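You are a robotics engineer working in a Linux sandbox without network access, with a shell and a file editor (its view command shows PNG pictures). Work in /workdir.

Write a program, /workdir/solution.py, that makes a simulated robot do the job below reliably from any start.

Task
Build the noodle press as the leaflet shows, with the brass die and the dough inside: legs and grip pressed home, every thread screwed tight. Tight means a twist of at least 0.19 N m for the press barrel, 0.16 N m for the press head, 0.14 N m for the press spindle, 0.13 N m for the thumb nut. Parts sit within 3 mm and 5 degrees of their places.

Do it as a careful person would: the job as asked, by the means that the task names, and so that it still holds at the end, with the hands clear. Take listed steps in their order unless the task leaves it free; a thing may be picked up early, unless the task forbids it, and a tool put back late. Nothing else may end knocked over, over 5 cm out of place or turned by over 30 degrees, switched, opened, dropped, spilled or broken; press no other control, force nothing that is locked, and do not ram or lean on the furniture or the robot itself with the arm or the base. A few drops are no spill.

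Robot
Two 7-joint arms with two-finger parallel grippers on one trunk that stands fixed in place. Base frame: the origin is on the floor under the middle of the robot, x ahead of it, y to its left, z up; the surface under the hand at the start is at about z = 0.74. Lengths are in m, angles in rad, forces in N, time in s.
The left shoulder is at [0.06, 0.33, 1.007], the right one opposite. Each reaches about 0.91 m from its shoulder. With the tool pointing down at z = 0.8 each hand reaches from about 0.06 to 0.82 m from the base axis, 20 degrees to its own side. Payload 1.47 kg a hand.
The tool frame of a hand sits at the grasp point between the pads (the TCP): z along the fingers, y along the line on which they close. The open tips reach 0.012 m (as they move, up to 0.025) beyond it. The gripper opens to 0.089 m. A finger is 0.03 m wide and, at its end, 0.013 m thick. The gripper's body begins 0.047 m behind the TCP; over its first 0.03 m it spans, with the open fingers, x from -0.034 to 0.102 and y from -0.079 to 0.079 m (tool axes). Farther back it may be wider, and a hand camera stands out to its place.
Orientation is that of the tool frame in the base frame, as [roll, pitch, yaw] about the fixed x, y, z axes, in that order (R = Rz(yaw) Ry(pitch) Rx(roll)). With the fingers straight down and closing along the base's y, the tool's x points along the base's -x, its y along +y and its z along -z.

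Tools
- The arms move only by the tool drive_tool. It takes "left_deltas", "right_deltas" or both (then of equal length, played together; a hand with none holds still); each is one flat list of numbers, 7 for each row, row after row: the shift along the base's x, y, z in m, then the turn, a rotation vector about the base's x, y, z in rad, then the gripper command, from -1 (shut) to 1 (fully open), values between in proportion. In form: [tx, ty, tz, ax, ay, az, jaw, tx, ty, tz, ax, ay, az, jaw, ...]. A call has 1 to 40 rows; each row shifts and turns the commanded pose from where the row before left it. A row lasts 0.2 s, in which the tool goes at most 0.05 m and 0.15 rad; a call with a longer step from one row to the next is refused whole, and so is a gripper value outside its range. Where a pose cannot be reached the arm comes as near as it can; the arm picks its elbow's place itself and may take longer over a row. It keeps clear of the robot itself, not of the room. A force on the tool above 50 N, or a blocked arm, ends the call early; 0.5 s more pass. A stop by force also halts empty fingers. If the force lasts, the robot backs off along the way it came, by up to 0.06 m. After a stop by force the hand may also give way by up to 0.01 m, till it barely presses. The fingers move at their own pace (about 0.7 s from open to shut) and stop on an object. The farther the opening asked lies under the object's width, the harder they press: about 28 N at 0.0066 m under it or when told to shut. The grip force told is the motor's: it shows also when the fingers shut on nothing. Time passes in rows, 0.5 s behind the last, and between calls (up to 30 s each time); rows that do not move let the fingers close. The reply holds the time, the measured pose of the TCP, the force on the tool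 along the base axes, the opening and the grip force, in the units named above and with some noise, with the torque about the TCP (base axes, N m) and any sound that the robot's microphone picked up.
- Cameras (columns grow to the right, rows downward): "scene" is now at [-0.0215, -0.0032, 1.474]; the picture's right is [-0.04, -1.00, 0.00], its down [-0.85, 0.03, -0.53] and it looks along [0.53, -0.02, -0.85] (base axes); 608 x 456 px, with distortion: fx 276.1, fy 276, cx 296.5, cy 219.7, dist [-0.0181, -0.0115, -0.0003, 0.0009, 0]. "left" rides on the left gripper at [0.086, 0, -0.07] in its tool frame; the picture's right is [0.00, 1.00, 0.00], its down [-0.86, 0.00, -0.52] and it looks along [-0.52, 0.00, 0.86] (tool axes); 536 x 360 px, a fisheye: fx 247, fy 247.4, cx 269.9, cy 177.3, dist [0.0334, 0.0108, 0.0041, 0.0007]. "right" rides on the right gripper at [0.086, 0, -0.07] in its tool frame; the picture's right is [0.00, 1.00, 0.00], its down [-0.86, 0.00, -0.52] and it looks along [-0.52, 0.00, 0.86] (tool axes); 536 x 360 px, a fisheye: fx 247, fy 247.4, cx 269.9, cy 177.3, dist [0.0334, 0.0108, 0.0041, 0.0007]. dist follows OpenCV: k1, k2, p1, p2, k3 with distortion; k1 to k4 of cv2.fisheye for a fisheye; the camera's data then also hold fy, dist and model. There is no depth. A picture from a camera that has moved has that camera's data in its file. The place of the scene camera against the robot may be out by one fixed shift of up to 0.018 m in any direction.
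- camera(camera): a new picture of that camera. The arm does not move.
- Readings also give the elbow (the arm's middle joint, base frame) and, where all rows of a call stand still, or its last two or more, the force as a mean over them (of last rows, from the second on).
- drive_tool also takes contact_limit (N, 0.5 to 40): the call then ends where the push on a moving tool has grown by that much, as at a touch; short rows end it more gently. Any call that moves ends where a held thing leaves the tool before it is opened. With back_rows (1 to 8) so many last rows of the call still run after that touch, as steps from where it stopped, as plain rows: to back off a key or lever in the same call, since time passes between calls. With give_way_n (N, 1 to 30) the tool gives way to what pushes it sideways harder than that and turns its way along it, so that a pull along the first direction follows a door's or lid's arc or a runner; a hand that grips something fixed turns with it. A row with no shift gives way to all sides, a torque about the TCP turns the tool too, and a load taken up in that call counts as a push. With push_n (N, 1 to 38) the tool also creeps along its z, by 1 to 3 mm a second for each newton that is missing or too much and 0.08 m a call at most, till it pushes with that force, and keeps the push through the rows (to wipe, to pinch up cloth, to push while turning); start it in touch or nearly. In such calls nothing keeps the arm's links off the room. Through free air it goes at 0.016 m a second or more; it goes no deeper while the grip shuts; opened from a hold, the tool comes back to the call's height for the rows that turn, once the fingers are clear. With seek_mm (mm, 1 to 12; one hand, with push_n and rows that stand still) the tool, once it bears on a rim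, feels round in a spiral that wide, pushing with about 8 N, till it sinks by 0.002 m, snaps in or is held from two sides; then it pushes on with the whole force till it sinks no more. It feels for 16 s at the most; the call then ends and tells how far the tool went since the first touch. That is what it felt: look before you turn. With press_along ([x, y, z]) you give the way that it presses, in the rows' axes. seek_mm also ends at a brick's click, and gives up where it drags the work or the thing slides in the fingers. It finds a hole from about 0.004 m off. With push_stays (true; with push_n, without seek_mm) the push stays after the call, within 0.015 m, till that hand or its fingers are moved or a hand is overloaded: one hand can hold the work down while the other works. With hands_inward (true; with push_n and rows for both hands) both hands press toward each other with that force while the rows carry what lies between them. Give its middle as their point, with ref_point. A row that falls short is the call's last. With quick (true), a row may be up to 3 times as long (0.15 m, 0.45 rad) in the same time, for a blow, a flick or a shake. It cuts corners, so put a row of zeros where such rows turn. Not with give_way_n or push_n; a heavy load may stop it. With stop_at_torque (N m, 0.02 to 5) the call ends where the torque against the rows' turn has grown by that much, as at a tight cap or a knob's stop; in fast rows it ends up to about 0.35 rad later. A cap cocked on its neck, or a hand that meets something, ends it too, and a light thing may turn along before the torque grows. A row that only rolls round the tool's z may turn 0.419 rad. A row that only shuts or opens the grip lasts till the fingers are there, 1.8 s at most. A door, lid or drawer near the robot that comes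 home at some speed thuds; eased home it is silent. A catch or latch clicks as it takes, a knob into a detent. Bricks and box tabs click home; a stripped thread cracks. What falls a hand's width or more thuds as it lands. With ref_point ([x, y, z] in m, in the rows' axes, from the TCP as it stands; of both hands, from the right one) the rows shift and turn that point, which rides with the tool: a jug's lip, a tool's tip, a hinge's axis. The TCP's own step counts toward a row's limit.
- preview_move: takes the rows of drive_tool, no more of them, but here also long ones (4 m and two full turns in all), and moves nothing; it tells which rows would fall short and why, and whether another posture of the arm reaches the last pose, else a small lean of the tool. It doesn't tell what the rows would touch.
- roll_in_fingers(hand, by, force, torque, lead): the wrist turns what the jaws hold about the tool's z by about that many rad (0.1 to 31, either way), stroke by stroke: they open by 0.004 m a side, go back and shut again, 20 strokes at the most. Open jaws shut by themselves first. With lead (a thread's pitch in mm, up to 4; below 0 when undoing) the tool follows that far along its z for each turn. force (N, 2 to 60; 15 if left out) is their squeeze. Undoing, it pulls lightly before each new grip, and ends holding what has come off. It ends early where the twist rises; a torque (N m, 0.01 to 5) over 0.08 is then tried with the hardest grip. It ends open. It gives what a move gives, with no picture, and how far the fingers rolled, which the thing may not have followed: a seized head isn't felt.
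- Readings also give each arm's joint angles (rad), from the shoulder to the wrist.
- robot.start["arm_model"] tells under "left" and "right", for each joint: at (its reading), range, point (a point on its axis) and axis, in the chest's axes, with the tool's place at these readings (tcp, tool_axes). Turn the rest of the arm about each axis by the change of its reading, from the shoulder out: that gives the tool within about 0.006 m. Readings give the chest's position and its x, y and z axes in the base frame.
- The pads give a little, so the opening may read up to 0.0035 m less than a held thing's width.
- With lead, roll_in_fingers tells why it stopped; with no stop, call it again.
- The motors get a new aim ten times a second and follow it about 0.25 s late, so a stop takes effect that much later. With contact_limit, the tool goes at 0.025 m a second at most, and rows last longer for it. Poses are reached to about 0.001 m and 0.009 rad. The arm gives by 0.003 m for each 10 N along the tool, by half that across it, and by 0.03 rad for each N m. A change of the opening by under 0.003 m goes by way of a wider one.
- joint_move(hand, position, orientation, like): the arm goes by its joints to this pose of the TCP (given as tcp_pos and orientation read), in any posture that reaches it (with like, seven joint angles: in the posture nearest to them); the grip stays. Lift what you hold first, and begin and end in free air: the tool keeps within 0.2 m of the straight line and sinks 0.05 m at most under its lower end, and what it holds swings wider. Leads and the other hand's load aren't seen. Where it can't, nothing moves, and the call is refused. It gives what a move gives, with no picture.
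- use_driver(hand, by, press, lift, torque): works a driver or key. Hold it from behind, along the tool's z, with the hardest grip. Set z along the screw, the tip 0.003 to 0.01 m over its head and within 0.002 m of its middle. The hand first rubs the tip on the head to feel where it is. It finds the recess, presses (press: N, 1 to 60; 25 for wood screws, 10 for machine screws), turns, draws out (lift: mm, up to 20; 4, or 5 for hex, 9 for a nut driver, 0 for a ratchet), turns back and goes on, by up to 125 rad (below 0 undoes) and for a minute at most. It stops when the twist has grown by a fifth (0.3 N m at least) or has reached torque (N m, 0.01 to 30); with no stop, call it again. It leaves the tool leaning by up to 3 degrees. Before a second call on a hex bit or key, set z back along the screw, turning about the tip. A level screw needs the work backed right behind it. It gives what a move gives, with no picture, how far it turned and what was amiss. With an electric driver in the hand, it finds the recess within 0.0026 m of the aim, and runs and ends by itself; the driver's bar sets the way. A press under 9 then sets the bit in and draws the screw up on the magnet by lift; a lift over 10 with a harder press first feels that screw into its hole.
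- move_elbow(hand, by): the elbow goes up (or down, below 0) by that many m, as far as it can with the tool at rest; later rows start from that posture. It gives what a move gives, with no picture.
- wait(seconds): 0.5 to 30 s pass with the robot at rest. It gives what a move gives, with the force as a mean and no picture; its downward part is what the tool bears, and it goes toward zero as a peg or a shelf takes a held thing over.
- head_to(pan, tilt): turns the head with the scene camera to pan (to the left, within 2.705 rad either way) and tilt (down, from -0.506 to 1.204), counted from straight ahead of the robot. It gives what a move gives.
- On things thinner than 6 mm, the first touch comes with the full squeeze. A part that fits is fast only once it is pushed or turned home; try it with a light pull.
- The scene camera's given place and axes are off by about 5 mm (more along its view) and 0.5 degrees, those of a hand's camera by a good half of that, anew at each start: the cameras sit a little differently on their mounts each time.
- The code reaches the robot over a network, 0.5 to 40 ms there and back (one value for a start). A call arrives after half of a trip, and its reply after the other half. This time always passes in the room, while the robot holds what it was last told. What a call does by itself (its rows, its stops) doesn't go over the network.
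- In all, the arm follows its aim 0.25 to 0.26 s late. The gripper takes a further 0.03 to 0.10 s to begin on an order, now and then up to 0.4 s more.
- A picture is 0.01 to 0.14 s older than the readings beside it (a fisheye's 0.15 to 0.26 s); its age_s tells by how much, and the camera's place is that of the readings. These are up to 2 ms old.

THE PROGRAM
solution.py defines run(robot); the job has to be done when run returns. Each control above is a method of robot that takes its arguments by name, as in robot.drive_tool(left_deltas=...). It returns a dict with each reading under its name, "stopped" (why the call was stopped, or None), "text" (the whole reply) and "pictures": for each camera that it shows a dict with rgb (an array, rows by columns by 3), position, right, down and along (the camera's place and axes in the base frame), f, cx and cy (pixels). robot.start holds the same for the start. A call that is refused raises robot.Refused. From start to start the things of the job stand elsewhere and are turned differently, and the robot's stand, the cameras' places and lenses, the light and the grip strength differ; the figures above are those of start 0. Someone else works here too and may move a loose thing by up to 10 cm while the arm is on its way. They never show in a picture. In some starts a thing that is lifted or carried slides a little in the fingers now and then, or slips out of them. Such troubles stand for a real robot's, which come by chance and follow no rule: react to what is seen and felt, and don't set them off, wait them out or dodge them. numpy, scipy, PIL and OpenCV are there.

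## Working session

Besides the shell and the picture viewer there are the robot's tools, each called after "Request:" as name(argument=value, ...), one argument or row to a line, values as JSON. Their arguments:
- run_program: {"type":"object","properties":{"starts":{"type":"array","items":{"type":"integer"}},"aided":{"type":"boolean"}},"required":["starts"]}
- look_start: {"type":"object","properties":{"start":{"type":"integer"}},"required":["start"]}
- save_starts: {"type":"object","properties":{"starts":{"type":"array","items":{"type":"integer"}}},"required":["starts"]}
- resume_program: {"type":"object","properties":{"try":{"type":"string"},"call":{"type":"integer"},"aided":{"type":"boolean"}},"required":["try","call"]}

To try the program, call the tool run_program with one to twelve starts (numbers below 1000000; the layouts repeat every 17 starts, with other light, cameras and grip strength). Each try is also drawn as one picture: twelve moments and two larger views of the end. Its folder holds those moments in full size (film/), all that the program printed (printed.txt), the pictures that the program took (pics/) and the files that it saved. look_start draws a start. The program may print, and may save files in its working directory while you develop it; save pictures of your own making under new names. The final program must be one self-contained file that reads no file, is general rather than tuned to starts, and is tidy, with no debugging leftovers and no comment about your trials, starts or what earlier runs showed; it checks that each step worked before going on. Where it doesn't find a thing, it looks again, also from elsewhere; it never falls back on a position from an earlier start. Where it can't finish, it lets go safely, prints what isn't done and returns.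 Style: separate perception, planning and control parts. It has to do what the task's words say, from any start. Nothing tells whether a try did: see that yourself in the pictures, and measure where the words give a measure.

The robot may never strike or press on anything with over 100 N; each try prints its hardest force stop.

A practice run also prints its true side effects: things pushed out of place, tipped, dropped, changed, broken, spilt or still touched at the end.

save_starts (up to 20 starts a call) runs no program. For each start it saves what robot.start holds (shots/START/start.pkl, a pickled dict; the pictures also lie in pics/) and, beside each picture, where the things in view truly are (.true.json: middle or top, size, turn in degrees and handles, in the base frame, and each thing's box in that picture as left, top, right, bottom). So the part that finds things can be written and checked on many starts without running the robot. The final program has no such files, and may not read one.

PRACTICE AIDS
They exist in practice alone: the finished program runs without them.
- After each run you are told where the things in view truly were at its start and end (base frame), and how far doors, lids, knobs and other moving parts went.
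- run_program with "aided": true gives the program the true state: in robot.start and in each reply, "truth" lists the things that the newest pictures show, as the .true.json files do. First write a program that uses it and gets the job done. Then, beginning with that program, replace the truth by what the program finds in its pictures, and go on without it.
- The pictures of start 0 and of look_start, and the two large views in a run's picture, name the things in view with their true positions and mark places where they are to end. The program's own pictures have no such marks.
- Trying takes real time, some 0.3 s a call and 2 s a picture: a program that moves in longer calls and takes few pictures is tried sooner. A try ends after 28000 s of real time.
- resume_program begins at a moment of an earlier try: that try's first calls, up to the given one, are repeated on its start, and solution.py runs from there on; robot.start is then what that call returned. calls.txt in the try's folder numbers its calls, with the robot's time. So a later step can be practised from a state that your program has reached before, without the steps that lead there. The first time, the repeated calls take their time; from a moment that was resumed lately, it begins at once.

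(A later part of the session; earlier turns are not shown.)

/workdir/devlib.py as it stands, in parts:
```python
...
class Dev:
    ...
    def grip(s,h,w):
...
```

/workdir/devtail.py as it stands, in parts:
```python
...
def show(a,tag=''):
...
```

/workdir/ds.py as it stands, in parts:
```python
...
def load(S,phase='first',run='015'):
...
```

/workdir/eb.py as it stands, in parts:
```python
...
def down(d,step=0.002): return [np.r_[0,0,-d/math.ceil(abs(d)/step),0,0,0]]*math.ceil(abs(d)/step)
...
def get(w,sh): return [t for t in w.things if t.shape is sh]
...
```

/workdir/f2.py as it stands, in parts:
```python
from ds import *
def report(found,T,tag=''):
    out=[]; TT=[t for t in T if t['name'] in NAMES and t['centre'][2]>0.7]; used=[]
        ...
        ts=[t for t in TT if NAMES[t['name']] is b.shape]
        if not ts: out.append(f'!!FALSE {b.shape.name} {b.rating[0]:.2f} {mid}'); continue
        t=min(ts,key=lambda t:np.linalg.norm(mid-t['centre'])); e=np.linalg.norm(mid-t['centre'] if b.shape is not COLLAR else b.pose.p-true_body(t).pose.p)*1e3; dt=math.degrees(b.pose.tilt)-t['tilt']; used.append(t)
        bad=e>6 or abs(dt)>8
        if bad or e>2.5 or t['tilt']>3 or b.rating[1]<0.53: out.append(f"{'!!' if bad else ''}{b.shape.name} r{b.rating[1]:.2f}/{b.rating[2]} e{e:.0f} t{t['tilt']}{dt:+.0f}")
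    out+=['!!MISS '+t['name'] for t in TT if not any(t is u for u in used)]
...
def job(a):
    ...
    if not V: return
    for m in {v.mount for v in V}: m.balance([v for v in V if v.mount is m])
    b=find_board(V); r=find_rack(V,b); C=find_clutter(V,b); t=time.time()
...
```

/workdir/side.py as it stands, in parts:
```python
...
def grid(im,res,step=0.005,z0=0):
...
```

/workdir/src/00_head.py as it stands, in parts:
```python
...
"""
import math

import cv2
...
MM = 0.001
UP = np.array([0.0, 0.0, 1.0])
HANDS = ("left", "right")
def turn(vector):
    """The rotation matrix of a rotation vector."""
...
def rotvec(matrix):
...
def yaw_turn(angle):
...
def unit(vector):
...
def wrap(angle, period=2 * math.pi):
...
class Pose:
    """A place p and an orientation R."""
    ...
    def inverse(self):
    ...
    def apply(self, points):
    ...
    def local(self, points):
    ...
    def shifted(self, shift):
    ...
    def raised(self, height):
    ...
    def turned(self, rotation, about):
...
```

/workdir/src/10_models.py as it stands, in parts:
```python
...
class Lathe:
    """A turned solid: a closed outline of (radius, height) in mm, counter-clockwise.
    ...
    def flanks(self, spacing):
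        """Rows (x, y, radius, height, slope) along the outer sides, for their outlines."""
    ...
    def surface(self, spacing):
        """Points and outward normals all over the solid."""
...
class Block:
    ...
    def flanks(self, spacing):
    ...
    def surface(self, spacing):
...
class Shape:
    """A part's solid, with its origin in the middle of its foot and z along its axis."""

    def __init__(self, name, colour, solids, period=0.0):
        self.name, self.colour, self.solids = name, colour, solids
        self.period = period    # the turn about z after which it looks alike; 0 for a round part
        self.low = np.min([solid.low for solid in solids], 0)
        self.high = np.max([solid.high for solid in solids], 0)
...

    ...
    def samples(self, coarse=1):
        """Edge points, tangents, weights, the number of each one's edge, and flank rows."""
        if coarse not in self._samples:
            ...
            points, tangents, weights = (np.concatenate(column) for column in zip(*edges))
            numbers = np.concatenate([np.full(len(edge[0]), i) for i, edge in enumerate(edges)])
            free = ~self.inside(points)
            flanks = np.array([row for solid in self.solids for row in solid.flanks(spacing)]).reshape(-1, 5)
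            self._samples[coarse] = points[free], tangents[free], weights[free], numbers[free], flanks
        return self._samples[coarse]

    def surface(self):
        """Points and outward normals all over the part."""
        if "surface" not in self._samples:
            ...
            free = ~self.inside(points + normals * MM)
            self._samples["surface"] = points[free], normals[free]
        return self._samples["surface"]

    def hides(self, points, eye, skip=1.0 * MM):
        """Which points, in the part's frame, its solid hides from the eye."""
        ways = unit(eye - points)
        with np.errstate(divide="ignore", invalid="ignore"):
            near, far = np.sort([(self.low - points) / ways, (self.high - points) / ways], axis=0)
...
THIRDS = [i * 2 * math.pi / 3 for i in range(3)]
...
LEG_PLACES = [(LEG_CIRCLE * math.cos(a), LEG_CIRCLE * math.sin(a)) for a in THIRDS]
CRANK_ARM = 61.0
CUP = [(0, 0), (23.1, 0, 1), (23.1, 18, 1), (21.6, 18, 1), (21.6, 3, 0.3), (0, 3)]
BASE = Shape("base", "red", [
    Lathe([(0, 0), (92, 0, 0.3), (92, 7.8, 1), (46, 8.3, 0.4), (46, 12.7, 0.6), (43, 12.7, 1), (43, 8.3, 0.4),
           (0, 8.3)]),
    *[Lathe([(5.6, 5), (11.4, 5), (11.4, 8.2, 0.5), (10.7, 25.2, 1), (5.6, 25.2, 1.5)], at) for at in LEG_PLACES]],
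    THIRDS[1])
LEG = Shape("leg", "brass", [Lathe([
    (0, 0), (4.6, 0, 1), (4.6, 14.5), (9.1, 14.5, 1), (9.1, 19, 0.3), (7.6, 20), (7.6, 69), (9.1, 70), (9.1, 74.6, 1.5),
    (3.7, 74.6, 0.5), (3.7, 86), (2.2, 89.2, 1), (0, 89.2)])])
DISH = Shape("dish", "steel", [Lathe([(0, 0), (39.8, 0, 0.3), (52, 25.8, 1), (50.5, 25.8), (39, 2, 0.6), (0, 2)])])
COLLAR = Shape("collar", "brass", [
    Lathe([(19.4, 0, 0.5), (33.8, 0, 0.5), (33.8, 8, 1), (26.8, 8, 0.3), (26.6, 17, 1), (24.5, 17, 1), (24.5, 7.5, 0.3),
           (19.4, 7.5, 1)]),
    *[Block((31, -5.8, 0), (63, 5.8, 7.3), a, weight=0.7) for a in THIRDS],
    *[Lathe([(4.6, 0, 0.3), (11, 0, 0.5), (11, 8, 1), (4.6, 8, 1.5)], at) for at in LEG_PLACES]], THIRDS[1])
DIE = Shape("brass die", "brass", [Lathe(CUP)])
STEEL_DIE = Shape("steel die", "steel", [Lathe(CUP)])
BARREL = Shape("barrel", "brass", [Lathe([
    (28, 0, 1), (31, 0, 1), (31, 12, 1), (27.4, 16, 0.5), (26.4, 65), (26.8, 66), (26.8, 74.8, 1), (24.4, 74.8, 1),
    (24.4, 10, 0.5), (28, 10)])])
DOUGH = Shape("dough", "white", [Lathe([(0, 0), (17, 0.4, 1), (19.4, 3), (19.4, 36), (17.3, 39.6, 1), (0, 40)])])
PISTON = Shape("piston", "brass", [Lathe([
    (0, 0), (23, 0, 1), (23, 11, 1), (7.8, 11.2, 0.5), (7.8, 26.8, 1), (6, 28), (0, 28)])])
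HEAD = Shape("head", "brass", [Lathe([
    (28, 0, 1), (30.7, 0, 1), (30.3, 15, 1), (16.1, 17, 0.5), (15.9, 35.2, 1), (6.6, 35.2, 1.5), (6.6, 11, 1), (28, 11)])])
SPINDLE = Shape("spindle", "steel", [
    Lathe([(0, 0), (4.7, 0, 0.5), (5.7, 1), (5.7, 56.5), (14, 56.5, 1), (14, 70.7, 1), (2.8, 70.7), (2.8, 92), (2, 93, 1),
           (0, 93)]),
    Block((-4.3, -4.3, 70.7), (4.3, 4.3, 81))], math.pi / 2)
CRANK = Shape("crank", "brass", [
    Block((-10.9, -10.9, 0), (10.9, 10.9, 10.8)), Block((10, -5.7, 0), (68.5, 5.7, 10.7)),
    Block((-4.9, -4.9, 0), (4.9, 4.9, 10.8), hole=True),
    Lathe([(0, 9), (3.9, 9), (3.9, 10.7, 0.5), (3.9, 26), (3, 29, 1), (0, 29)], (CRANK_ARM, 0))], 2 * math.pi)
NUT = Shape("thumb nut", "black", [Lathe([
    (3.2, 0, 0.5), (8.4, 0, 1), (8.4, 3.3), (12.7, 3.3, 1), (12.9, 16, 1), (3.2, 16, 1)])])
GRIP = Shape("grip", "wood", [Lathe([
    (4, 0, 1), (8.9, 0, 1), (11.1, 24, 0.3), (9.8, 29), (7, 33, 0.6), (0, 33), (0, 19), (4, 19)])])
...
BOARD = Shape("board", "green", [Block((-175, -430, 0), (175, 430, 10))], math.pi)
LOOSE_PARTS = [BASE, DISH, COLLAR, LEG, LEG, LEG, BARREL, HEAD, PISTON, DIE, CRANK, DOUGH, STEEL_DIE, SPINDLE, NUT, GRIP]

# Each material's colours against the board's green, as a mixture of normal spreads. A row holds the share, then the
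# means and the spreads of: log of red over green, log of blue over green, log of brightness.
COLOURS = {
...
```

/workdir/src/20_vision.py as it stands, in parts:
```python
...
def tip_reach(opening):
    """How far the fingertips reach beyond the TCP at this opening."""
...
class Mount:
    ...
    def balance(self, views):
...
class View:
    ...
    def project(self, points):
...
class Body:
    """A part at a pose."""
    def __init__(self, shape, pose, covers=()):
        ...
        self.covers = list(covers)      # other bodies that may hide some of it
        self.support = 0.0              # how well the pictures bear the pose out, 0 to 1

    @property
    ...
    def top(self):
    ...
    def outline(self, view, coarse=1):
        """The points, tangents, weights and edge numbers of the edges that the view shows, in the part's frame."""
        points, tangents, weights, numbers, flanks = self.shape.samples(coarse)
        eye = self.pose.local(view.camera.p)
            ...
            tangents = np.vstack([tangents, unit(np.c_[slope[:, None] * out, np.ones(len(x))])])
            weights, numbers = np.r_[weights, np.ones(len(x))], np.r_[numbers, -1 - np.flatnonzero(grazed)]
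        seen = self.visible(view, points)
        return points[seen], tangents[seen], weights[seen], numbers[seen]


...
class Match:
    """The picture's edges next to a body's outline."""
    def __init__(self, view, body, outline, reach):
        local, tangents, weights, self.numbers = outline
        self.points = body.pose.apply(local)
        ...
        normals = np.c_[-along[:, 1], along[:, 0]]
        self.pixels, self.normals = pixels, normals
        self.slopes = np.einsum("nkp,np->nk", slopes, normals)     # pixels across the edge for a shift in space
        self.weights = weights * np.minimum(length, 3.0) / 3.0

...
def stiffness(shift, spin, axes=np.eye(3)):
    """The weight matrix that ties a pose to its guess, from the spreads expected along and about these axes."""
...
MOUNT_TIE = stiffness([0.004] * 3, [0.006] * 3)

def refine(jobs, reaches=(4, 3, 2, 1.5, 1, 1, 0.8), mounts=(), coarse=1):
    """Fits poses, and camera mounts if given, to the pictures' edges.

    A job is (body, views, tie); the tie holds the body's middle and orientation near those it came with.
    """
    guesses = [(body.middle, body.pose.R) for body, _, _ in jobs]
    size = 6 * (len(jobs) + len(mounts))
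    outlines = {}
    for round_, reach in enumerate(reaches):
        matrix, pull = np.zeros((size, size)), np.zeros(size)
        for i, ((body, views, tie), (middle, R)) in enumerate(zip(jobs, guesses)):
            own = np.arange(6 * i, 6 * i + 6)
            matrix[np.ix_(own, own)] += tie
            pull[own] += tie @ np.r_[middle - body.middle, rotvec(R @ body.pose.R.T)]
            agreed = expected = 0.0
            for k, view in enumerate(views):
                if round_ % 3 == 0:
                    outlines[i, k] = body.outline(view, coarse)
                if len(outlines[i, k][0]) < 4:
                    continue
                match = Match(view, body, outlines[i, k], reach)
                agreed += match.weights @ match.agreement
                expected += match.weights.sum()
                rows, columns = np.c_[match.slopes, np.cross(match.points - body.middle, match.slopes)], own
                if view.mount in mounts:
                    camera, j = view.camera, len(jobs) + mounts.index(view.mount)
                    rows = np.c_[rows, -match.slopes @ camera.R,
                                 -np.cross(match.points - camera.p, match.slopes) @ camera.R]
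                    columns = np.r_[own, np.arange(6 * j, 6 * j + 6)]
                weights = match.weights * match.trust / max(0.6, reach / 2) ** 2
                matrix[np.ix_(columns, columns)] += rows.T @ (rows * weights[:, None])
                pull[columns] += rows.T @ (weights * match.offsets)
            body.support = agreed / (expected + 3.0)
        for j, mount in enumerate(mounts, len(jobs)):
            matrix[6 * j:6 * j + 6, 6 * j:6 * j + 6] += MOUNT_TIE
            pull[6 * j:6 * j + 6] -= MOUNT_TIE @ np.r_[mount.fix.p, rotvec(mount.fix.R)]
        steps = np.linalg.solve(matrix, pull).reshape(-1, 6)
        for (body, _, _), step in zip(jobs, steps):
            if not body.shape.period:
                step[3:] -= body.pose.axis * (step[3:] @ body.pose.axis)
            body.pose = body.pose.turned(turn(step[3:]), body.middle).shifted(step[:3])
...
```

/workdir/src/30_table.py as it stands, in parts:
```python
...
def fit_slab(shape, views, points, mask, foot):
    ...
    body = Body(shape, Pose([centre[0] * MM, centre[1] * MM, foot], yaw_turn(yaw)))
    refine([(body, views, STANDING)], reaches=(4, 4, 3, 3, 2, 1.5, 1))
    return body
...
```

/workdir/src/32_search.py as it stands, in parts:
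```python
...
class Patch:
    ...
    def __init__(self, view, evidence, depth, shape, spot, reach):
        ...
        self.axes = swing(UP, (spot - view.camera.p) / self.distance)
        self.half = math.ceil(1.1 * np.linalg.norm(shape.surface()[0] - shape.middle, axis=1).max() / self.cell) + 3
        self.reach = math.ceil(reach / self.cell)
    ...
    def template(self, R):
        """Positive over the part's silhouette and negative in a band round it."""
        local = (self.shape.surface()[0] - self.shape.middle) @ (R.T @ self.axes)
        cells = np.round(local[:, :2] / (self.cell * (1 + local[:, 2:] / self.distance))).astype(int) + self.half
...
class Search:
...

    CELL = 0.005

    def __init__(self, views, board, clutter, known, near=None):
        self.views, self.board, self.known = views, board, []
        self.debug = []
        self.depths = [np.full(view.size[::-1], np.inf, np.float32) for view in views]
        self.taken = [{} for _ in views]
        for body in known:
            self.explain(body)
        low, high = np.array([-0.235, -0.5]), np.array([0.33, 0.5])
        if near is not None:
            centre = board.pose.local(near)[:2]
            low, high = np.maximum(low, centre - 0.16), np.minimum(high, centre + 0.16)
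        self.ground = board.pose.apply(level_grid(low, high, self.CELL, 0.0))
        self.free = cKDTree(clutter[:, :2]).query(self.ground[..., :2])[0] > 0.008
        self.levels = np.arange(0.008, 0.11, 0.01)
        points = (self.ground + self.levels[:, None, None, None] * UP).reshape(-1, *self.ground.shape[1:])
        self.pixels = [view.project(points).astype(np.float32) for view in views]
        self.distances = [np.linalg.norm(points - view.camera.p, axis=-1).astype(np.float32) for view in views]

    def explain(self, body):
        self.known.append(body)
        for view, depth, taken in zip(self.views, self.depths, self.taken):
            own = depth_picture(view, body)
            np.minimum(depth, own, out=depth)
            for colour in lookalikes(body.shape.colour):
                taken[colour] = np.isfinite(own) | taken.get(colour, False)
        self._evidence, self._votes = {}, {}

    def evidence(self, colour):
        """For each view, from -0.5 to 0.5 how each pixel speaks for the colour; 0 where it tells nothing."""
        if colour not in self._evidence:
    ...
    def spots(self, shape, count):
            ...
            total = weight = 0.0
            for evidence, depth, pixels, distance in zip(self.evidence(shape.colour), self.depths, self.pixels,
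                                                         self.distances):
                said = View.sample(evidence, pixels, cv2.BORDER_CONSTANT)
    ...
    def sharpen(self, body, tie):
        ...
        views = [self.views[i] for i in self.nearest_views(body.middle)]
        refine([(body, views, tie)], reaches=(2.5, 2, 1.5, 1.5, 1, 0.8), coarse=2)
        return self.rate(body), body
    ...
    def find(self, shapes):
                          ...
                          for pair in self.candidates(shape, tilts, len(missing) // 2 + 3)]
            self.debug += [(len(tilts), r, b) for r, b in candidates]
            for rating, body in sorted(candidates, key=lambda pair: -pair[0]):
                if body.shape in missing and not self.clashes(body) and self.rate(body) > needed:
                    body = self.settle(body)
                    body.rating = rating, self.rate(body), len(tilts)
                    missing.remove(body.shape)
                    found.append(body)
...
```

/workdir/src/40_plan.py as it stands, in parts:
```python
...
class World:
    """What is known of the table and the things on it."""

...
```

```bash
cd /workdir && python3 - <<'EOF'
s=open('src/10_models.py').read()
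s=s.replace('''    def __init__(self, name, colour, solids, period=0.0):
        self.name, self.colour, self.solids = name, colour, solids
        self.period = period    # the turn about z after which it looks alike; 0 for a round part
''','''    def __init__(self, name, colour, solids, period=0.0, mirror=False):
        self.name, self.colour, self.solids = name, colour, solids
        self.period = period    # the turn about z after which it looks alike; 0 for a round part
        self.mirror = mirror    # a cup whose outer wall mirrors the board, so that only its mouth shows
''')
s=s.replace('''            self._samples[coarse] = points[free], tangents[free], weights[free], numbers[free], flanks
''','''            self._samples[coarse] = points[free], tangents[free], weights[free], flanks[:0] if self.mirror else flanks
''').replace('''            numbers = np.concatenate([np.full(len(edge[0]), i) for i, edge in enumerate(edges)])
''','').replace("Edge points, tangents, weights, the number of each one's edge, and flank rows.","Edge points with their tangents and weights, and flank rows.")
s=s.replace('''        """Points and outward normals all over the part."""''','''        """Points all over the part."""''').replace('''            self._samples["surface"] = points[free], normals[free]
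        return self._samples["surface"]
''','''            self._samples["surface"] = points[free]
        return self._samples["surface"]

    def coloured(self):
        """Points that fill the silhouette in which the part shows its colour."""
        return self.surface() * [1, 1, 0] + self.height * UP if self.mirror else self.surface()
''')
s=s.replace('''DISH = Shape("dish", "steel", [Lathe([(0, 0), (39.8, 0, 0.3), (52, 25.8, 1), (50.5, 25.8), (39, 2, 0.6), (0, 2)])])''','''DISH = Shape("dish", "steel", [Lathe([(0, 0), (39.8, 0), (52, 25.8, 1), (50.5, 25.8), (39, 2, 0.6), (0, 2)])],
             mirror=True)''').replace('''"steel", [Lathe(CUP)])''','''"steel", [Lathe(CUP)], mirror=True)''')
s=s.replace('''
# Each material's colours''','''

class Step:
    """A step of the leaflet: a part goes to its seat on a parent. Places and heights are in mm.

    entry: the height over the seat at which the two first overlap.
    rest: the height over the seat at which the part is let go, or at which its thread begins.
    joint: "laid", "let in" (it sinks the rest of the way by itself), "pressed" or "screwed".
    """

    def __init__(self, shape, parent, seat, entry, joint="laid", rest=0.0, pitch=0.0, twist=0.0):
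        self.shape, self.parent, self.joint = shape, parent, joint
        self.seat, self.entry, self.rest = Pose(np.array(seat) * MM), entry * MM, rest * MM
        self.pitch, self.twist = pitch, twist


STEPS = [
    *[Step(LEG, BASE, (*place, 12), 14, "pressed") for place in LEG_PLACES],
    Step(DISH, BASE, (0, 0, 9.6), 4),
    Step(COLLAR, BASE, (0, 0, 86.5), 15),
    Step(DIE, COLLAR, (0, 0, 7.5), 10),
    Step(BARREL, COLLAR, (0, 0, 8), 18, "screwed", rest=6, pitch=3, twist=0.19),
    Step(DOUGH, BARREL, (0, 0, 3.5), 72, "let in", rest=46),
    Step(PISTON, BARREL, (0, 0, 43.5), 32, "let in", rest=15),
    Step(HEAD, BARREL, (0, 0, 65), 10, "screwed", rest=5, pitch=3, twist=0.16),
    Step(SPINDLE, HEAD, (0, 0, 7), 28.5, "screwed", rest=12, pitch=1.75, twist=0.14),
    Step(CRANK, SPINDLE, (0, 0, 71.5), 21.5),
    Step(NUT, SPINDLE, (0, 0, 82.5), 10.5, "screwed", rest=6.5, pitch=1, twist=0.13),
    Step(GRIP, CRANK, (CRANK_ARM, 0, 11), 18, "pressed"),
]

# Each material's colours''')
open('src/10_models.py','w').write(s)

s=open('src/20_vision.py').read()
s=s.replace("self.shape.surface()[0]","self.shape.surface()")
s=s.replace('''        self.support = 0.0              # how well the pictures bear the pose out, 0 to 1
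''','''        self.support = 0.0              # how well the pictures' edges bear the pose out, 0 to 1
        self.sure = False               # whether the way it lies is beyond doubt
''')
s=s.replace("The points, tangents, weights and edge numbers of the edges","The points, tangents and weights of the edges").replace("points, tangents, weights, numbers, flanks = self","points, tangents, weights, flanks = self")
s=s.replace("weights, numbers = np.r_[weights, np.ones(len(x))], np.r_[numbers, -1 - np.flatnonzero(grazed)]","weights = np.r_[weights, np.ones(len(x))]").replace("weights[seen], numbers[seen]","weights[seen]").replace("local, tangents, weights, self.numbers = outline","local, tangents, weights = outline")
s=s.replace("        self.pixels, self.normals = pixels, normals\n","")
a=s.index("def refine(")
s=s[:a]+'''def refine(jobs, reaches=(4, 3, 2, 1.5, 1, 1, 0.8), mounts=(), coarse=1):
    """Fits poses, and camera mounts if given, to the pictures' edges, which are sought so many pixels far.

    A job is (bodies, views, tie): the bodies move as one, and the tie holds the first near the pose it came with.
    """
    guesses = [(bodies[0].middle, bodies[0].pose.R) for bodies, _, _ in jobs]
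    size = 6 * (len(jobs) + len(mounts))
    outlines = {}
    for round_, reach in enumerate(reaches):
        matrix, pull = np.zeros((size, size)), np.zeros(size)
        for i, ((bodies, views, tie), (guessed, R)) in enumerate(zip(jobs, guesses)):
            own, middle = np.arange(6 * i, 6 * i + 6), bodies[0].middle
            matrix[np.ix_(own, own)] += tie
            pull[own] += tie @ np.r_[guessed - middle, rotvec(R @ bodies[0].pose.R.T)]
            for body in bodies:
                agreed = body.shown = 0.0
                for view in views:
                    if round_ % 3 == 0:
                        outlines[body, view] = body.outline(view, coarse)
                    if len(outlines[body, view][0]) < 4:
                        continue
                    match = Match(view, body, outlines[body, view], reach)
                    agreed += match.weights @ match.agreement
                    body.shown += match.weights.sum()
                    rows, columns = np.c_[match.slopes, np.cross(match.points - middle, match.slopes)], own
                    if view.mount in mounts:
                        camera, j = view.camera, len(jobs) + mounts.index(view.mount)
                        rows = np.c_[rows, -match.slopes @ camera.R,
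                                     -np.cross(match.points - camera.p, match.slopes) @ camera.R]
                        columns = np.r_[own, np.arange(6 * j, 6 * j + 6)]
                    weights = match.weights * match.trust / max(0.6, reach / 2) ** 2
                    matrix[np.ix_(columns, columns)] += rows.T @ (rows * weights[:, None])
                    pull[columns] += rows.T @ (weights * match.offsets)
                body.support = agreed / (body.shown + 3.0)
        for j, mount in enumerate(mounts, len(jobs)):
            matrix[6 * j:6 * j + 6, 6 * j:6 * j + 6] += MOUNT_TIE
            pull[6 * j:6 * j + 6] -= MOUNT_TIE @ np.r_[mount.fix.p, rotvec(mount.fix.R)]
        steps = np.linalg.solve(matrix, pull).reshape(-1, 6)
        for (bodies, _, _), step in zip(jobs, steps):
            middle, axis = bodies[0].middle, bodies[0].pose.axis
            if not bodies[0].shape.period:
                step[3:] -= axis * (step[3:] @ axis)
            for body in bodies:
                body.pose = body.pose.turned(turn(step[3:]), middle).shifted(step[:3])
        for mount, step in zip(mounts, steps[len(jobs):]):
            mount.fix = mount.fix @ Pose(step[:3], turn(step[3:]))

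'''
s=s.replace('''        self.sure = False ''','''        self.shown = 0.0                # how much of its outline they showed
        self.sure = False ''')
open('src/20_vision.py','w').write(s)

s=open('src/30_table.py').read()
s=s.replace("refine([(body, views, STANDING)]","refine([([body], views, STANDING)]")
open('src/30_table.py','w').write(s)

s=open('src/32_search.py').read()
s=s.replace("local = (self.shape.surface()[0] - self.shape.middle) @ (R.T","local = (self.shape.coloured() - self.shape.middle) @ (R.T").replace("surface()[0]","surface()").replace("refine([(body, views, tie)]","refine([([body], views, tie)]")
a=s.index("    def __init__(self, views, board"); b=s.index("    def explain(")
s=s[:a]+'''    def __init__(self, views, board, clutter, known, near=None):
        self.views, self.board, self.clutter, self.near, self.known = views, board, clutter, near, []
        self.depths = [np.full(view.size[::-1], np.inf, np.float32) for view in views]
        self.taken = [{} for _ in views]
        self._evidence, self._votes = {}, {}
        for body in known:
            self.explain(body)

    @functools.cached_property
    def ground(self):
        """A grid on the table round the board, or round the place that the search is near."""
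        low, high = np.array([-0.235, -0.5]), np.array([0.33, 0.5])
        if self.near is not None:
            centre = np.clip(self.board.pose.local(self.near)[:2], low, high)
            low, high = np.maximum(low, centre - 0.16), np.minimum(high, centre + 0.16)
        return self.board.pose.apply(level_grid(low, high, self.CELL, 0.0))

    @functools.cached_property
    def free(self):
        return cKDTree(self.clutter[:, :2]).query(self.ground[..., :2])[0] > 0.008

    @functools.cached_property
    def sight_lines(self):
        """For each view, the pixels and the distances of the levels over the grid."""
        points = (self.ground + self.LEVELS[:, None, None, None] * UP).reshape(-1, *self.ground.shape[1:])
        return [(view.project(points).astype(np.float32),
                 np.linalg.norm(points - view.camera.p, axis=-1).astype(np.float32)) for view in self.views]

'''+s[b:]
s=s.replace("    CELL = 0.005\n","    CELL = 0.005\n    LEVELS = np.arange(0.008, 0.11, 0.01)\n").replace("self.levels","self.LEVELS")
s=s.replace('''            for evidence, depth, pixels, distance in zip(self.evidence(shape.colour), self.depths, self.pixels,
                                                         self.distances):''','''            for evidence, depth, (pixels, distance) in zip(self.evidence(shape.colour), self.depths, self.sight_lines):''')
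s=s.replace("            self.debug += [(len(tilts), r, b) for r, b in candidates]\n","")
s=s.replace('''                    body.rating = rating, self.rate(body), len(tilts)
''','''                    body.rating = self.rate(body)
                    body.sure = body.pose.tilt < 0.02 and body.rating > 0.56
''').replace("for rating, body in sorted(candidates","for _, body in sorted(candidates")
open('src/32_search.py','w').write(s)
s=open('src/00_head.py').read()
s=s.replace("import math\n","import functools\nimport math\n")
open('src/00_head.py','w').write(s)
EOF
cat > src/34_world.py <<'EOF'

IN_PLACE = stiffness([0.0007, 0.0007, 0.004], [0.04, 0.04, 0.1])
ON_PARENT = stiffness([0.0007, 0.0007, 1e-5], [1e-4, 1e-4, 0.05])
TURNING = stiffness([0.0004, 0.0004, 0.0005], [1e-4, 1e-4, 0.5])
PROPPED = stiffness([0.005, 0.005, 1e-4], [0.02, 0.02, 0.02])
LOOSELY_FITTED = (DISH, DIE, DOUGH, PISTON, CRANK, GRIP)      # these do not tell where the press stands


class Trouble(Exception):
    """Something did not go as planned."""


class World:
    """What is known of the table and the things on it."""

    def __init__(self, views):
        """Reads a survey of the table; things that stand upright also calibrate the cameras."""
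        mounts = list(dict.fromkeys(view.mount for view in views))
        for mount in mounts:
            mount.balance([view for view in views if view.mount is mount])
        self.board = find_board(views)
        self.rack = self.board and find_rack(views, self.board)
        if not self.rack:
            raise Trouble("the board with its rack is not to be seen")
        self.clutter = find_clutter(views, self.board)
        self.press, self.loose = [], []
        self.press = self.search(views).find([BASE])
        if not self.press:
            raise Trouble("the base is not to be seen")
        self.press[0].pose = Pose([*self.press[0].pose.p[:2], self.board.top[2]], yaw_turn(self.press[0].pose.yaw))
        self.calibrate(views, mounts, (3, 3, 2, 1.5, 1, 1))
        self.loose = self.search(views).find(self.missing())
        self.calibrate(views, mounts, (1.5, 1, 0.8))

    @property
    def bodies(self):
        return [self.rack] + self.press + self.loose

    def fitted(self, shape):
        return next(body for body in self.press if body.shape is shape)

    def missing(self):
        shapes = list(LOOSE_PARTS)
        for body in self.press + self.loose:
            shapes.remove(body.shape)
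        return shapes

    def on_board(self, points, margin=0.0):
        return (np.abs(self.board.pose.local(points)[..., :2]) < BOARD.high[:2] - margin).all(-1)

    def search(self, views, without=(), near=None):
        return Search(views, self.board, self.clutter, [body for body in self.bodies if body not in without], near)

    def cover(self, bodies, extra=()):
        """Tells these bodies what may hide them."""
        for body in bodies:
            body.covers = [other for other in self.bodies + list(extra)
                           if other is not body and np.linalg.norm(other.middle - body.middle) < 0.25]

    def calibrate(self, views, mounts, reaches):
        standing = [body for body in self.bodies if body.pose.tilt < 0.02]
        self.cover(standing)
        refine([([body], views, STANDING) for body in [self.board] + standing], reaches, mounts)

    def confirm(self, body, views):
        """Whether a loose part still lies where it was; its pose is measured anew."""
        seen = Body(body.shape, body.pose)
        rating, _ = self.search(views, [body]).sharpen(seen, STANDING if body.pose.tilt < 0.02 else PROPPED)
        there = rating > 0.5 and np.linalg.norm(seen.middle - body.middle) < 0.006
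        if there:
            body.pose = seen.pose
        body.rating = rating
        return there

    def revise(self, views):
        """After a new survey: finds the press, and the loose parts that are no longer where they were."""
        if not self.locate_press(views):
            self.find_press(views)
        self.loose = [body for body in self.loose if body.sure and self.confirm(body, views)]
        self.loose += self.search(views).find(self.missing())

    def find_near(self, shape, views, place):
        """Looks for a part in close views of a place."""
        self.loose = [body for body in self.loose if np.linalg.norm(body.middle - place) > 0.1
                      or self.confirm(body, views)]
        found = self.search(views, near=place).find([shape])
        for body in found:
            body.sure = True
        self.loose += found
        return bool(found)

    def locate_press(self, views, held=()):
        """Measures where the press stands; false, with nothing changed, if it is not about where it was."""
        frame = [body for body in self.press if body.shape not in LOOSELY_FITTED]
        copies = [Body(body.shape, body.pose) for body in frame]
        self.cover(frame, held)
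        for copy, body in zip(copies, frame):
            copy.covers = body.covers
        refine([(copies, views, STANDING)], (2.5, 2, 1.5, 1, 1, 0.8))
        self.press_support = sum(copy.support * copy.shown for copy in copies) / sum(copy.shown + 1 for copy in copies)
        there = self.press_support > 0.3 and np.linalg.norm(copies[0].pose.p - frame[0].pose.p) < 0.005
        if there:
            self.move_press(copies[0].pose)
        return there

    def move_press(self, pose):
        change = pose @ self.press[0].pose.inverse()
        for body in self.press:
            body.pose = change @ body.pose

    def find_press(self, views):
        """Looks for the base anew; of its three like turns, takes the one at which the parts on it show."""
        old = self.press[0].pose
        found = self.search(views, self.press + self.loose).find([BASE])
        if not found:
            raise Trouble("the base is not to be seen")
        yaw = old.yaw + wrap(found[0].pose.yaw - old.yaw, BASE.period)
        options = []
        for third in THIRDS:
            self.move_press(Pose([*found[0].pose.p[:2], old.p[2]], yaw_turn(yaw + third)))
            self.locate_press(views)
            self.cover(self.press)
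            refine([(self.press, views, STANDING)], (0.8,))
            options.append((sum(body.support for body in self.press) + 0.2 * (third == 0), self.press[0].pose))
        self.move_press(max(options, key=lambda option: option[0])[1])

    def seat_of(self, step, views=(), held=()):
        """The pose at which a step's part is to end, measured on its parent in these views."""
        parent = Body(step.parent, self.fitted(step.parent).pose)
        if views:
            self.cover([self.fitted(step.parent)], held)
            parent.covers = self.fitted(step.parent).covers
            refine([([parent], views, ON_PARENT)], (1.5, 1, 0.8))
        return parent.pose @ step.seat

    def measure_turn(self, body, views):
        """Finds how the spindle's square is turned."""
        self.cover([body])
        tries = [Body(body.shape, Pose(body.pose.p, yaw_turn(yaw)), body.covers)
                 for yaw in np.arange(6) / 6 * body.shape.period]
        for attempt in tries:
            refine([([attempt], views, TURNING)], (1.5, 1, 1, 0.8))
        body.pose = Pose(body.pose.p, yaw_turn(max(tries, key=lambda attempt: attempt.support).pose.yaw))

    def measure_fitted(self, body, views):
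        """The part as the views show it near its seat."""
        self.cover([body])
        tries = [Body(body.shape, body.pose.raised(height), body.covers) for height in (0.0, 0.005)]
        for attempt in tries:
            refine([([attempt], views, IN_PLACE)], (2, 1.5, 1, 1, 0.8))
        return max(tries, key=lambda attempt: attempt.support - 0.03 * tries.index(attempt))


def measure_held(body, view, firm=True):
    """Measures how a part sits in the fingers, which leave it free only in the plane of their pads."""
    tool = view.tool
    tie = stiffness([0.002, 0.0005, 0.001], [0.01 if firm else 0.06, 0.04, 0.01 if firm else 0.06], tool.R)

    def fit(across, along, angle):
        pose = body.pose.turned(turn(angle * tool.R[:, 1]), tool.apply([0, 0, 0.015]))
        attempt = Body(body.shape, pose.shifted(tool.R @ [across, 0, along]))
        refine([([attempt], [view], tie)], (4, 3, 2, 1.5, 1, 0.8))
        return attempt

    best = fit(0, 0, 0)
    if best.support < 0.5:
        slid = max((fit(across, along, angle) for across in (-0.004, 0, 0.004) for along in (0, 0.005, 0.01)
                    for angle in (-0.2, 0, 0.2)), key=lambda attempt: attempt.support)
        best = slid if slid.support > best.support + 0.08 else best
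    body.pose, body.support = best.pose, best.support

EOF
python3 - <<'EOF'
s=open('/workdir/f2.py').read()
a=s.index("    for m in {v.mount"); b=s.index("    report(found")
s=s[:a]+"    t=time.time(); w=World(V); found=w.press+w.loose\n"+s[b:]
s=s.replace("b.rating[0]","b.rating").replace("b.rating[1]","b.rating").replace("/{b.rating[2]}","").replace("e>2.5","e>1.7")
open('/workdir/f2.py','w').write(s)
EOF
export OMP_NUM_THREADS=1 OPENBLAS_NUM_THREADS=1; (timeout 570 python3 f2.py 102f 103f 104f 105f 107f 108f 111f 113f 115f 116f > o1.txt 2>&1 &) ; sleep 1; python3 - <<'EOF'
import pickle
s=pickle.load(open('/workdir/shots/0/start.pkl','rb'))
print(s.keys()); print(s['arm_model']['left']['range'])
EOF
ls shots/0; cat truths.py | head -20
```

```text
dict_keys(['stopped', 'text', 'time', 'left_tcp_pos', 'left_orientation', 'left_contact_force', 'left_ft_torque', 'left_opening', 'left_gripper_force', 'left_joint angles', 'left_elbow', 'right_tcp_pos', 'right_orientation', 'right_contact_force', 'right_ft_torque', 'right_opening', 'right_gripper_force', 'right_joint angles', 'right_elbow', 'chest position', 'chest axes', 'head pan, tilt', 'pictures', 'arm_model'])
[[-3.05433, 3.05433], [-2.02458, 2.05949], [-3.05433, 3.05433], [-0.05236, 3.15905], [-3.05433, 3.05433], [-1.65806, 3.10669], [-3.05433, 3.05433]]
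pics
start.pkl
import json,collections
def truth(s):
    out={}
    for c in ('scene','left','right'):
        d=json.load(open(f'/workdir/shots/{s}/pics/000_{c}.true.json'))
        for t in d['things']:
            out[(t['name'],tuple(t['centre']))]=t
    return list(out.values())
if __name__=='__main__':
    by=collections.defaultdict(list)
    for s in range(17):
        for t in truth(s): by[t['name']].append((s,t))
    for n,l in by.items():
        if n=='press leg': continue
        print(n,l[0][1]['size'])
        print('   ','; '.join(f"{s}:{t['centre'][0]:.3f},{t['centre'][1]:.3f},{t['centre'][2]:.3f} y{t['yaw']:.0f}"+(f" T{t['tilt']}" if t['tilt'] else '') for s,t in l))
```

```bash
cd /workdir && cat o1.txt && python3 - <<'EOF'
s=open('src/40_plan.py').read()
s=s[:s.index("class World:")]
s+='''class Space:
    """The free room that one arm has among the things, the other arm and the walls."""

    LINK_RADIUS = 0.065

    def __init__(self, world, arm, other, without=None):
        self.world, self.kinematics = world, arm.kinematics
        tool, joints, _ = other.kinematics.forward(other.angles)
        chain = [joints[0] - 0.25 * UP, joints[1], joints[3], joints[5], joints[6], tool.apply([0.03, 0, -0.05])]
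        spine = np.vstack([np.linspace(a, b, 10) for a, b in zip(chain, chain[1:])])
        shell = (spine[:, None] + 0.075 * np.vstack([np.eye(3), -np.eye(3)])).reshape(-1, 3)
        corners = world.board.pose.apply(box_corners(BOARD.low, BOARD.high - 1.5 * MM * UP)[[4, 5, 7, 6, 4]])
        rim = np.vstack([np.linspace(a, b, 200) for a, b in zip(corners, corners[1:])])
        self.cloud = np.vstack([world.clutter, shell, rim] +
                               [body.points() for body in world.bodies if body is not without])
        self.tree = cKDTree(self.cloud)

    def height(self, points):
        """The least height of these points over the board or the table."""
        return (points[:, 2] - TABLE - BOARD.height * self.world.on_board(points, -0.003)).min()

    def hand_height(self, tool, opening):
        return self.height(tool.apply(np.vstack([box_corners(*box) for box in hand_boxes(opening)])))

    def hand_gap(self, tool, opening, cloud=None):
        """The hand's distance from the things, told up to 0.05 m."""
        local = tool.local(self.cloud if cloud is None else cloud)
        local = local[((local > [-0.1, -0.13, -0.34]) & (local < [0.155, 0.13, 0.075])).all(1)]
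        return min(box_distance(local, *box).min(initial=0.05) for box in hand_boxes(opening))

    def arm_gap(self, angles):
        """The distance of forearm and wrist from the things and from the walls beside and behind the table."""
        _, joints, _ = self.kinematics.forward(angles)
        spine = np.vstack([np.linspace(joints[3], joints[5], 8), np.linspace(joints[5], joints[6], 3)])
        walls = (np.array([0.42, 0.66]) - self.world.board.pose.local(spine)[:, :2]).min()
        return min(self.tree.query(spine, distance_upper_bound=0.2)[0].min(), walls) - self.LINK_RADIUS

    def gap(self, tool, angles, opening, load=None):
        """The least distance of arm, hand and load (points in the tool frame) from anything."""
        gap = min(self.hand_gap(tool, opening), self.hand_height(tool, opening), self.arm_gap(angles))
        if load is None:
            return gap
        points = tool.apply(load)
        return min(gap, self.height(points), self.tree.query(points, distance_upper_bound=0.05)[0].min())


'''
open('src/40_plan.py','w').write(s)
EOF
cat > src/42_grasp.py <<'EOF'
class Pinch:
    """How the fingers take a part, in mm.

    width: the part's width there. tips: the point between the fingertips. face: the heights between which the pads
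    can bear. room: what the open fingers leave on each side. roll: a sideways lean of the hand, for a slanted wall.
    """

    def __init__(self, width, tips, face, room=8, roll=0.0, spins=24):
        self.width, self.tips, self.face = width * MM, np.array(tips, float) * MM, np.array(face, float) * MM
        self.opening, self.roll = self.width + 2 * room * MM, roll
        self.spins = np.arange(spins) * 2 * math.pi / spins


PINCHES = {
    LEG: Pinch(15.2, (0, 0, 26), (30, 68), 9),
    DISH: Pinch(3, (0, 44, 10), (10, 25), roll=-0.43),
    COLLAR: Pinch(53.4, (0, 0, 9.3), (8, 17), 7),
    DIE: Pinch(46.6, (0, 0, 11), (8, 18), 7),
    BARREL: Pinch(53.6, (0, 0, 42), (35, 74), 7),
    DOUGH: Pinch(38.4, (0, 0, 28), (14, 37)),
    PISTON: Pinch(15.8, (0, 0, 18), (14, 28)),
    HEAD: Pinch(31.8, (0, 0, 19), (18, 35)),
    SPINDLE: Pinch(28, (0, 0, 52), (56.5, 70.5), 9),
    CRANK: Pinch(21.8, (6, 0, 2), (0, 11), 7, spins=2),
    NUT: Pinch(25, (0, 0, 5), (3.5, 16), 7),
    GRIP: Pinch(21.8, (0, 0, 10), (14, 30), 7),
}
FITTING_TURN = {COLLAR: COLLAR.period, CRANK: SPINDLE.period}      # the turns after which these fit their seats again
TOPPLING = (LEG, SPINDLE)       # too slender to be stood on the board


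class Grasp:
    """The tool's pose in a part's frame: spun about the part's axis and leaning about the line on which it closes."""

    def __init__(self, shape, spin, flip, lean, depth):
        self.pinch = pinch = PINCHES[shape]
        self.spin, self.lean, self.kind = spin, lean, (flip, lean, depth)
        R = turn([pinch.roll, lean, 0]) @ yaw_turn(math.pi * flip) @ DOWN
        pivot = np.r_[pinch.tips[:2], pinch.face.mean()] if lean else pinch.tips
        tip = tip_reach(pinch.width)
        unspun = Pose(pivot + (depth - tip) * R[:, 2], R)
        self.tool = Pose(R=yaw_turn(spin)) @ unspun
        face = unspun.local([[*pinch.tips[:2], z] for z in np.arange(*pinch.face, MM)])
        self.hold = MM * np.count_nonzero((np.abs(face[:, 0]) < 0.015) & (face[:, 2] < tip))
        # How far back the hand stands when its fingertips are clear of the part.
        self.standoff = 0.015 + tip - self.tool.local(shape.surface())[:, 2].min()


class Move:
    """A planned carry: an arm takes a body with a grasp and brings it to a target pose."""

    def __init__(self, cost, arm, body, grasp, target):
        self.cost, self.arm, self.body, self.grasp, self.target = cost, arm, body, grasp, target
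        self.final = False      # whether the target is the body's place in the press


def backed(tool, distance):
    return tool.shifted(-distance * tool.axis)


def cheapest(moves):
    return min((move for move in moves if move), key=lambda move: move.cost, default=None)


class Planner:
    """Chooses hands, grasps and ways."""

    LEANS = [sign * math.radians(degrees) for degrees in (15, 30, 45, 60) for sign in (-1, 1)]
    STEEPEST = 1.08     # the tool's greatest angle from straight down
    HOVER = 0.02        # a carried part is looked at so far over its seat's entry

    def __init__(self, world, arms):
        self.world, self.arms = world, arms

    def space(self, arm, without=None):
        return Space(self.world, arm, next(other for other in self.arms if other is not arm), without)

    def stance_cost(self, space, poses, opening, least_gap):
        """The cost of coming to the first of these tool poses from the others; None where the arm cannot."""
        gap = min(space.hand_gap(pose, opening) for pose in poses)
        angles = space.kinematics.solve(poses[0]) if gap >= least_gap else None
        if angles is None:
            return None
        postures = [angles] + [space.kinematics.solve(pose, angles) for pose in poses[1:]]
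        if any(posture is None or space.arm_gap(posture) < 0.01 for posture in postures):
            return None
        stretch = max(0.0, 1.4 - min(posture[3] for posture in postures))
        slant = math.acos(min(1.0, -poses[0].axis[2]))
        return 3 * (1 - min(gap, 0.012) / 0.012) ** 2 + 0.05 * angles[6] ** 2 + 0.01 * angles[6] ** 4 + stretch + slant

    def picks(self, space, body, leans):
        """The grasps, with their costs, by which an arm can take a body up."""
        pinch, own = PINCHES[body.shape], body.points()
        downhill = body.pose.R[2, :2] if body.pose.tilt > 0.02 and not body.shape.period > 2 else (1, 0)
        for lean, flip, spin in itertools.product(leans, range(1 + bool(pinch.roll)), pinch.spins):
            spin += math.atan2(downhill[1], downhill[0])
            for depth in np.arange(10, -7, -2) * MM if lean else np.arange(0, -9, -2) * MM:
                grasp = Grasp(body.shape, spin, flip, lean, depth)
                tool = body.pose @ grasp.tool
                if -tool.axis[2] < math.cos(self.STEEPEST) or abs(tool.R[2, 1]) > 0.4 + abs(pinch.roll):
                    break
                if grasp.hold < 0.004 or min(space.hand_height(tool, opening)
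                                             for opening in (pinch.width, pinch.opening)) < 0.001:
                    continue
                if space.hand_gap(tool, pinch.opening) < 0.002 or lean and space.hand_gap(tool, pinch.opening, own) < MM:
                    continue
                cost = self.stance_cost(space, [tool, backed(tool, grasp.standoff), tool.raised(0.03)],
                                        pinch.opening, 0.002)
                if cost is not None:
                    yield cost + 0.5 * abs(lean) - 100 * (min(grasp.hold, 0.012) + min(depth, 0) / 2), grasp
                break

    def carries(self, arm, body, seats, leans, hover, turns, may_drop=False):
        """The cheapest move of a body to one of the seats, by an arm. turns: the spins at which it may arrive."""
        space, opening = self.space(arm, body), PINCHES[body.shape].width + 0.008
        picks = sorted(self.picks(space, body, leans), key=lambda pick: pick[0])[:12]
        for seat in seats:
            costs, moves = {}, []
            for (cost, grasp), spin in itertools.product(picks, turns):
                spin -= grasp.spin * (len(turns) > 4)
                target = seat @ Pose(R=yaw_turn(spin))
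                drop = max(0.0, 0.001 - space.hand_height(target @ grasp.tool, opening))
                key = grasp.kind, round(wrap(spin + grasp.spin), 2)
                if key not in costs:
                    tool = (target @ grasp.tool).raised(drop)
                    steep = -tool.axis[2] < math.cos(self.STEEPEST)
                    costs[key] = None if steep or drop > 0.012 * may_drop else self.stance_cost(
                        space, [tool, tool.raised(hover), backed(tool, grasp.standoff)], opening, 0.0005)
                if costs[key] is not None:
                    outward = target.apply(body.shape.middle)[0] - seat.p[0]
                    moves.append(Move(cost + costs[key] + 200 * drop + 20 * outward, arm, body, grasp,
                                      target.raised(drop)))
            yield cheapest(moves)

    def to_press(self, body, step):
        """A move straight to the step's seat, or None."""
        seat = self.world.seat_of(step).raised(step.rest)
        turns = np.arange(0, 6.28, FITTING_TURN.get(body.shape, math.pi / 12))
        for leans in [(0.0,)] + [self.LEANS] * (body.shape in TOPPLING):
            move = cheapest(next(self.carries(arm, body, [seat], leans, step.entry - step.rest + self.HOVER, turns))
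                            for arm in self.arms)
            if move:
                move.final = True
                return move
        return None

    def free_spots(self, body, near):
        """Upright poses on the board with room round them, the nearest to a place first."""
        reach = np.linalg.norm(body.shape.surface()[:, :2], axis=1).max()
        spots = self.world.board.pose.apply(level_grid((-0.12, -0.36), (0.13, 0.37), 0.02, BOARD.height).reshape(-1, 3))
        others = np.vstack([other.points() for other in self.world.bodies if other is not body])
        room = cKDTree(others[:, :2]).query(spots[:, :2])[0] - reach
        order = np.argsort(np.linalg.norm(spots - near, axis=1) + 4 * np.maximum(0, 0.06 - room))
        chosen = []
        for spot in spots[order[room[order] > 0.015]]:
            if all(np.linalg.norm(spot - other) > 0.05 for other in chosen):
                chosen.append(spot)
        return [Pose(spot) for spot in chosen[:12]]

    def to_board(self, body, step):
        """A move that stands a body on a free spot from which it can go to the press, or None."""
        spots = self.free_spots(body, self.world.press[0].pose.p)
        leans = [0.0] + self.LEANS * (body.pose.tilt > 0.02)
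        turns = np.arange(0, 6.28, math.pi / 12)
        lying = body.pose
        for moves in zip(*[self.carries(arm, body, spots, leans, self.HOVER, turns, True) for arm in self.arms]):
            move = cheapest(moves)
            if move:
                body.pose = Pose([*move.target.p[:2], self.world.board.top[2]], move.target.R)
                onward = self.to_press(body, step)
                body.pose = lying
                if onward:
                    return move
        return None

    def spot_for_load(self, arm):
        """A pose on the board at which an arm can put down what it holds, or None."""
        space, shape = self.space(arm), arm.load.shape
        for spot in self.free_spots(arm.load, arm.pose.p):
            options = []
            for yaw, tilt in itertools.product(np.arange(0, 6.28, math.pi / 6), {0.0, 1.2 * (shape in TOPPLING)}):
                target = spot @ Pose(R=yaw_turn(yaw) @ turn(tilt * arm.grip.R[1]))
                target = target.raised(spot.p[2] - target.apply(shape.surface())[:, 2].min())
                tool = arm.tool_for(target)
                drop = max(0.0, 0.001 - space.hand_height(tool, arm.opening))
                cost = self.stance_cost(space, [tool.raised(drop), tool.raised(drop + 0.04)], arm.opening + 0.008, 0.003)
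                if cost is not None:
                    options.append((cost + 200 * drop, target.raised(drop)))
            if options:
                return min(options, key=lambda option: option[0])[1]
        return None

    def regrasp(self, body):
        """A move that only takes hold of a body, along its axis."""
        return cheapest(Move(cost, arm, body, grasp, body.pose) for arm in self.arms
                        for cost, grasp in self.picks(self.space(arm, body), body, (0.0,)))

    # Ways through the free room

    def column(self, space, pose, angles, opening, load):
        """Stations (pose, angles, gap) from a pose upward, drawn toward the shoulder where the arm would not reach."""
        stations = [(pose, angles, space.gap(pose, angles, opening, load))]
        while pose.p[2] < 1.17:
            inward = unit((space.kinematics.shoulder - pose.p) * [1, 1, 0])
            for pull in np.arange(0, 0.06, 0.008):
                higher = pose.shifted(0.025 * UP + pull * inward)
                posture = space.kinematics.solve(higher, angles)
                if posture is not None:
                    break
            else:
                break
            pose, angles, gap = higher, posture, space.gap(higher, posture, opening, load)
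            if gap < min(0.003, stations[-1][2] - MM):
                break
            stations.append((pose, angles, gap))
        return stations

    @staticmethod
    def sweep(space, start, end):
        """Poses and angles along the straight line between two postures."""
        count = math.ceil((np.abs(end - start) / [0.035, 0.04, 0.1, 0.05, 0.1, 0.07, 0.17]).max()) + 1
        return [(space.kinematics.forward(angles)[0], angles) for angles in np.linspace(start, end, count + 1)]

    def route(self, arm, goal, opening):
        """Three lists of stations that lead to a pose: up, across (the ends of straight joint moves), and down."""
        space, kinematics = self.space(arm), arm.kinematics
        load = arm.load and arm.grip.apply(arm.load.shape.surface()[::7])
        end = kinematics.solve(goal)
        if end is None:
            raise Trouble("a pose is out of reach")
        start = kinematics.solve(arm.pose, arm.angles)
        rise = self.column(space, arm.pose, arm.angles if start is None else start, arm.opening, load)
        fall = self.column(space, goal, end, opening, load)
        wanted, options = 0.02 if arm.load else 0.03, []

        def rate(ups, across, downs):
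            gap = min(across[0][2], across[-1][2])
            for (_, a, _), (_, b, _) in zip(across, across[1:]):
                for pose, angles in self.sweep(space, a, b):
                    if gap > 0.003:
                        gap = min(gap, space.gap(pose, angles, arm.opening, load))
            options.append((gap, (ups, across, downs)))
            return gap

        for level in np.arange(max(rise[0][0].p[2], fall[0][0].p[2]) + MM, 1.22, 0.025):
            ups, downs = ([station for station in column if station[0].p[2] < level] for column in (rise, fall))
            if rate(ups[1:], [ups[-1], downs[-1]], downs[-2::-1]) >= wanted:
                return options[-1][1]
        folded = (rise[-1][1] + fall[-1][1]) / 2
        folded[1:6] = [-0.45, 0, 2.05, 0, 1.54]
        rate(rise[1:], [rise[-1], (kinematics.forward(folded)[0], folded, 1.0), fall[-1]], fall[-2::-1])
        gap, way = max(options, key=lambda option: option[0])
        if gap < 0.005:
            raise Trouble("there is no free way")
        return way

    def clear_above(self, arm, pose, opening, wanted=0.02):
        """The lowest reachable pose over this one with that much room round the hand, or None."""
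        space = self.space(arm)
        inward = unit((arm.kinematics.shoulder - pose.p) * [1, 1, 0])
        for height, pull in itertools.product(np.arange(0, 0.3, 0.02), np.arange(0, 0.1, 0.02)):
            shifted = pose.shifted(height * UP + pull * inward)
            angles = arm.kinematics.solve(shifted)
            if angles is not None and space.gap(shifted, angles, opening) >= wanted:
                return shifted
        return None

    def lookouts(self, place, opening):
        """An arm and up to three poses from which its camera sees a place closely from different sides."""
        arm = min(self.arms, key=lambda arm: np.linalg.norm(arm.kinematics.shoulder - place))
        bearing = math.atan2(*(place - arm.kinematics.shoulder)[1::-1])
        poses = [self.clear_above(arm, Pose(place + yaw_turn(yaw) @ [-0.025, 0, 0.085], pointing_down(yaw)), opening)
                 for yaw in bearing + np.array([-2.1, 0, 2.1])]
        return arm, [pose for pose in poses if pose]


EOF
sed -i 's/^import functools$/import functools\nimport itertools/' src/00_head.py
python3 - <<'EOF'
import pickle,glob
exec(''.join(open(f).read() for f in sorted(glob.glob('/workdir/src/[0-4]*.py'))))
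np.set_printoptions(precision=3,suppress=True)
s=pickle.load(open('/workdir/shots/0/start.pkl','rb'))
for h in HANDS:
    k=Kinematics(s,h)
    for y in (0,1,2,3.14,-1,-2): print(h,y,k.solve(Pose(k.shoulder+[0.38,0,0.14],pointing_down(y))))
EOF
```

```text
103f 41s crank r0.67 e2 t0+0; piston r0.67 e2 t15+2; dish r0.46 e2 t0+0; steel die r0.54 e2 t0+0; grip r0.49 e1 t0+0; !!MISS press spindle
102f 43s crank r0.68 e1 t15-3; dish r0.53 e2 t0+6
104f 36s !!crank r0.74 e1 t0+9; dough r0.62 e2 t0+0; steel die r0.61 e2 t0+0; dish r0.50 e2 t0+0; !!thumb nut r0.47 e5 t90-90
105f 41s crank r0.66 e3 t0+0; dish r0.42 e1 t0+0; grip r0.55 e1 t85+1
left 0 None
left 1 [-0.    -0.296  0.     1.827 -0.     1.611 -2.142]
left 2 [-0.    -0.296  0.     1.827 -0.     1.611 -1.142]
left 3.14 [ 0.    -0.296  0.     1.827 -0.     1.611 -0.002]
left -1 [ 0.    -0.296  0.     1.827 -0.     1.611  2.141]
left -2 [ 0.    -0.296  0.     1.827 -0.     1.611  1.141]
right 0 None
right 1 [ 0.    -0.295  0.     1.826 -0.     1.611  2.142]
right 2 [ 0.    -0.296  0.     1.827 -0.     1.611  1.142]
right 3.14 [ 0.    -0.296  0.     1.827 -0.     1.611  0.002]
right -1 [-0.    -0.296  0.     1.827 -0.     1.611 -2.142]
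right -2 [-0.    -0.296  0.     1.827 -0.     1.611 -1.142]
```

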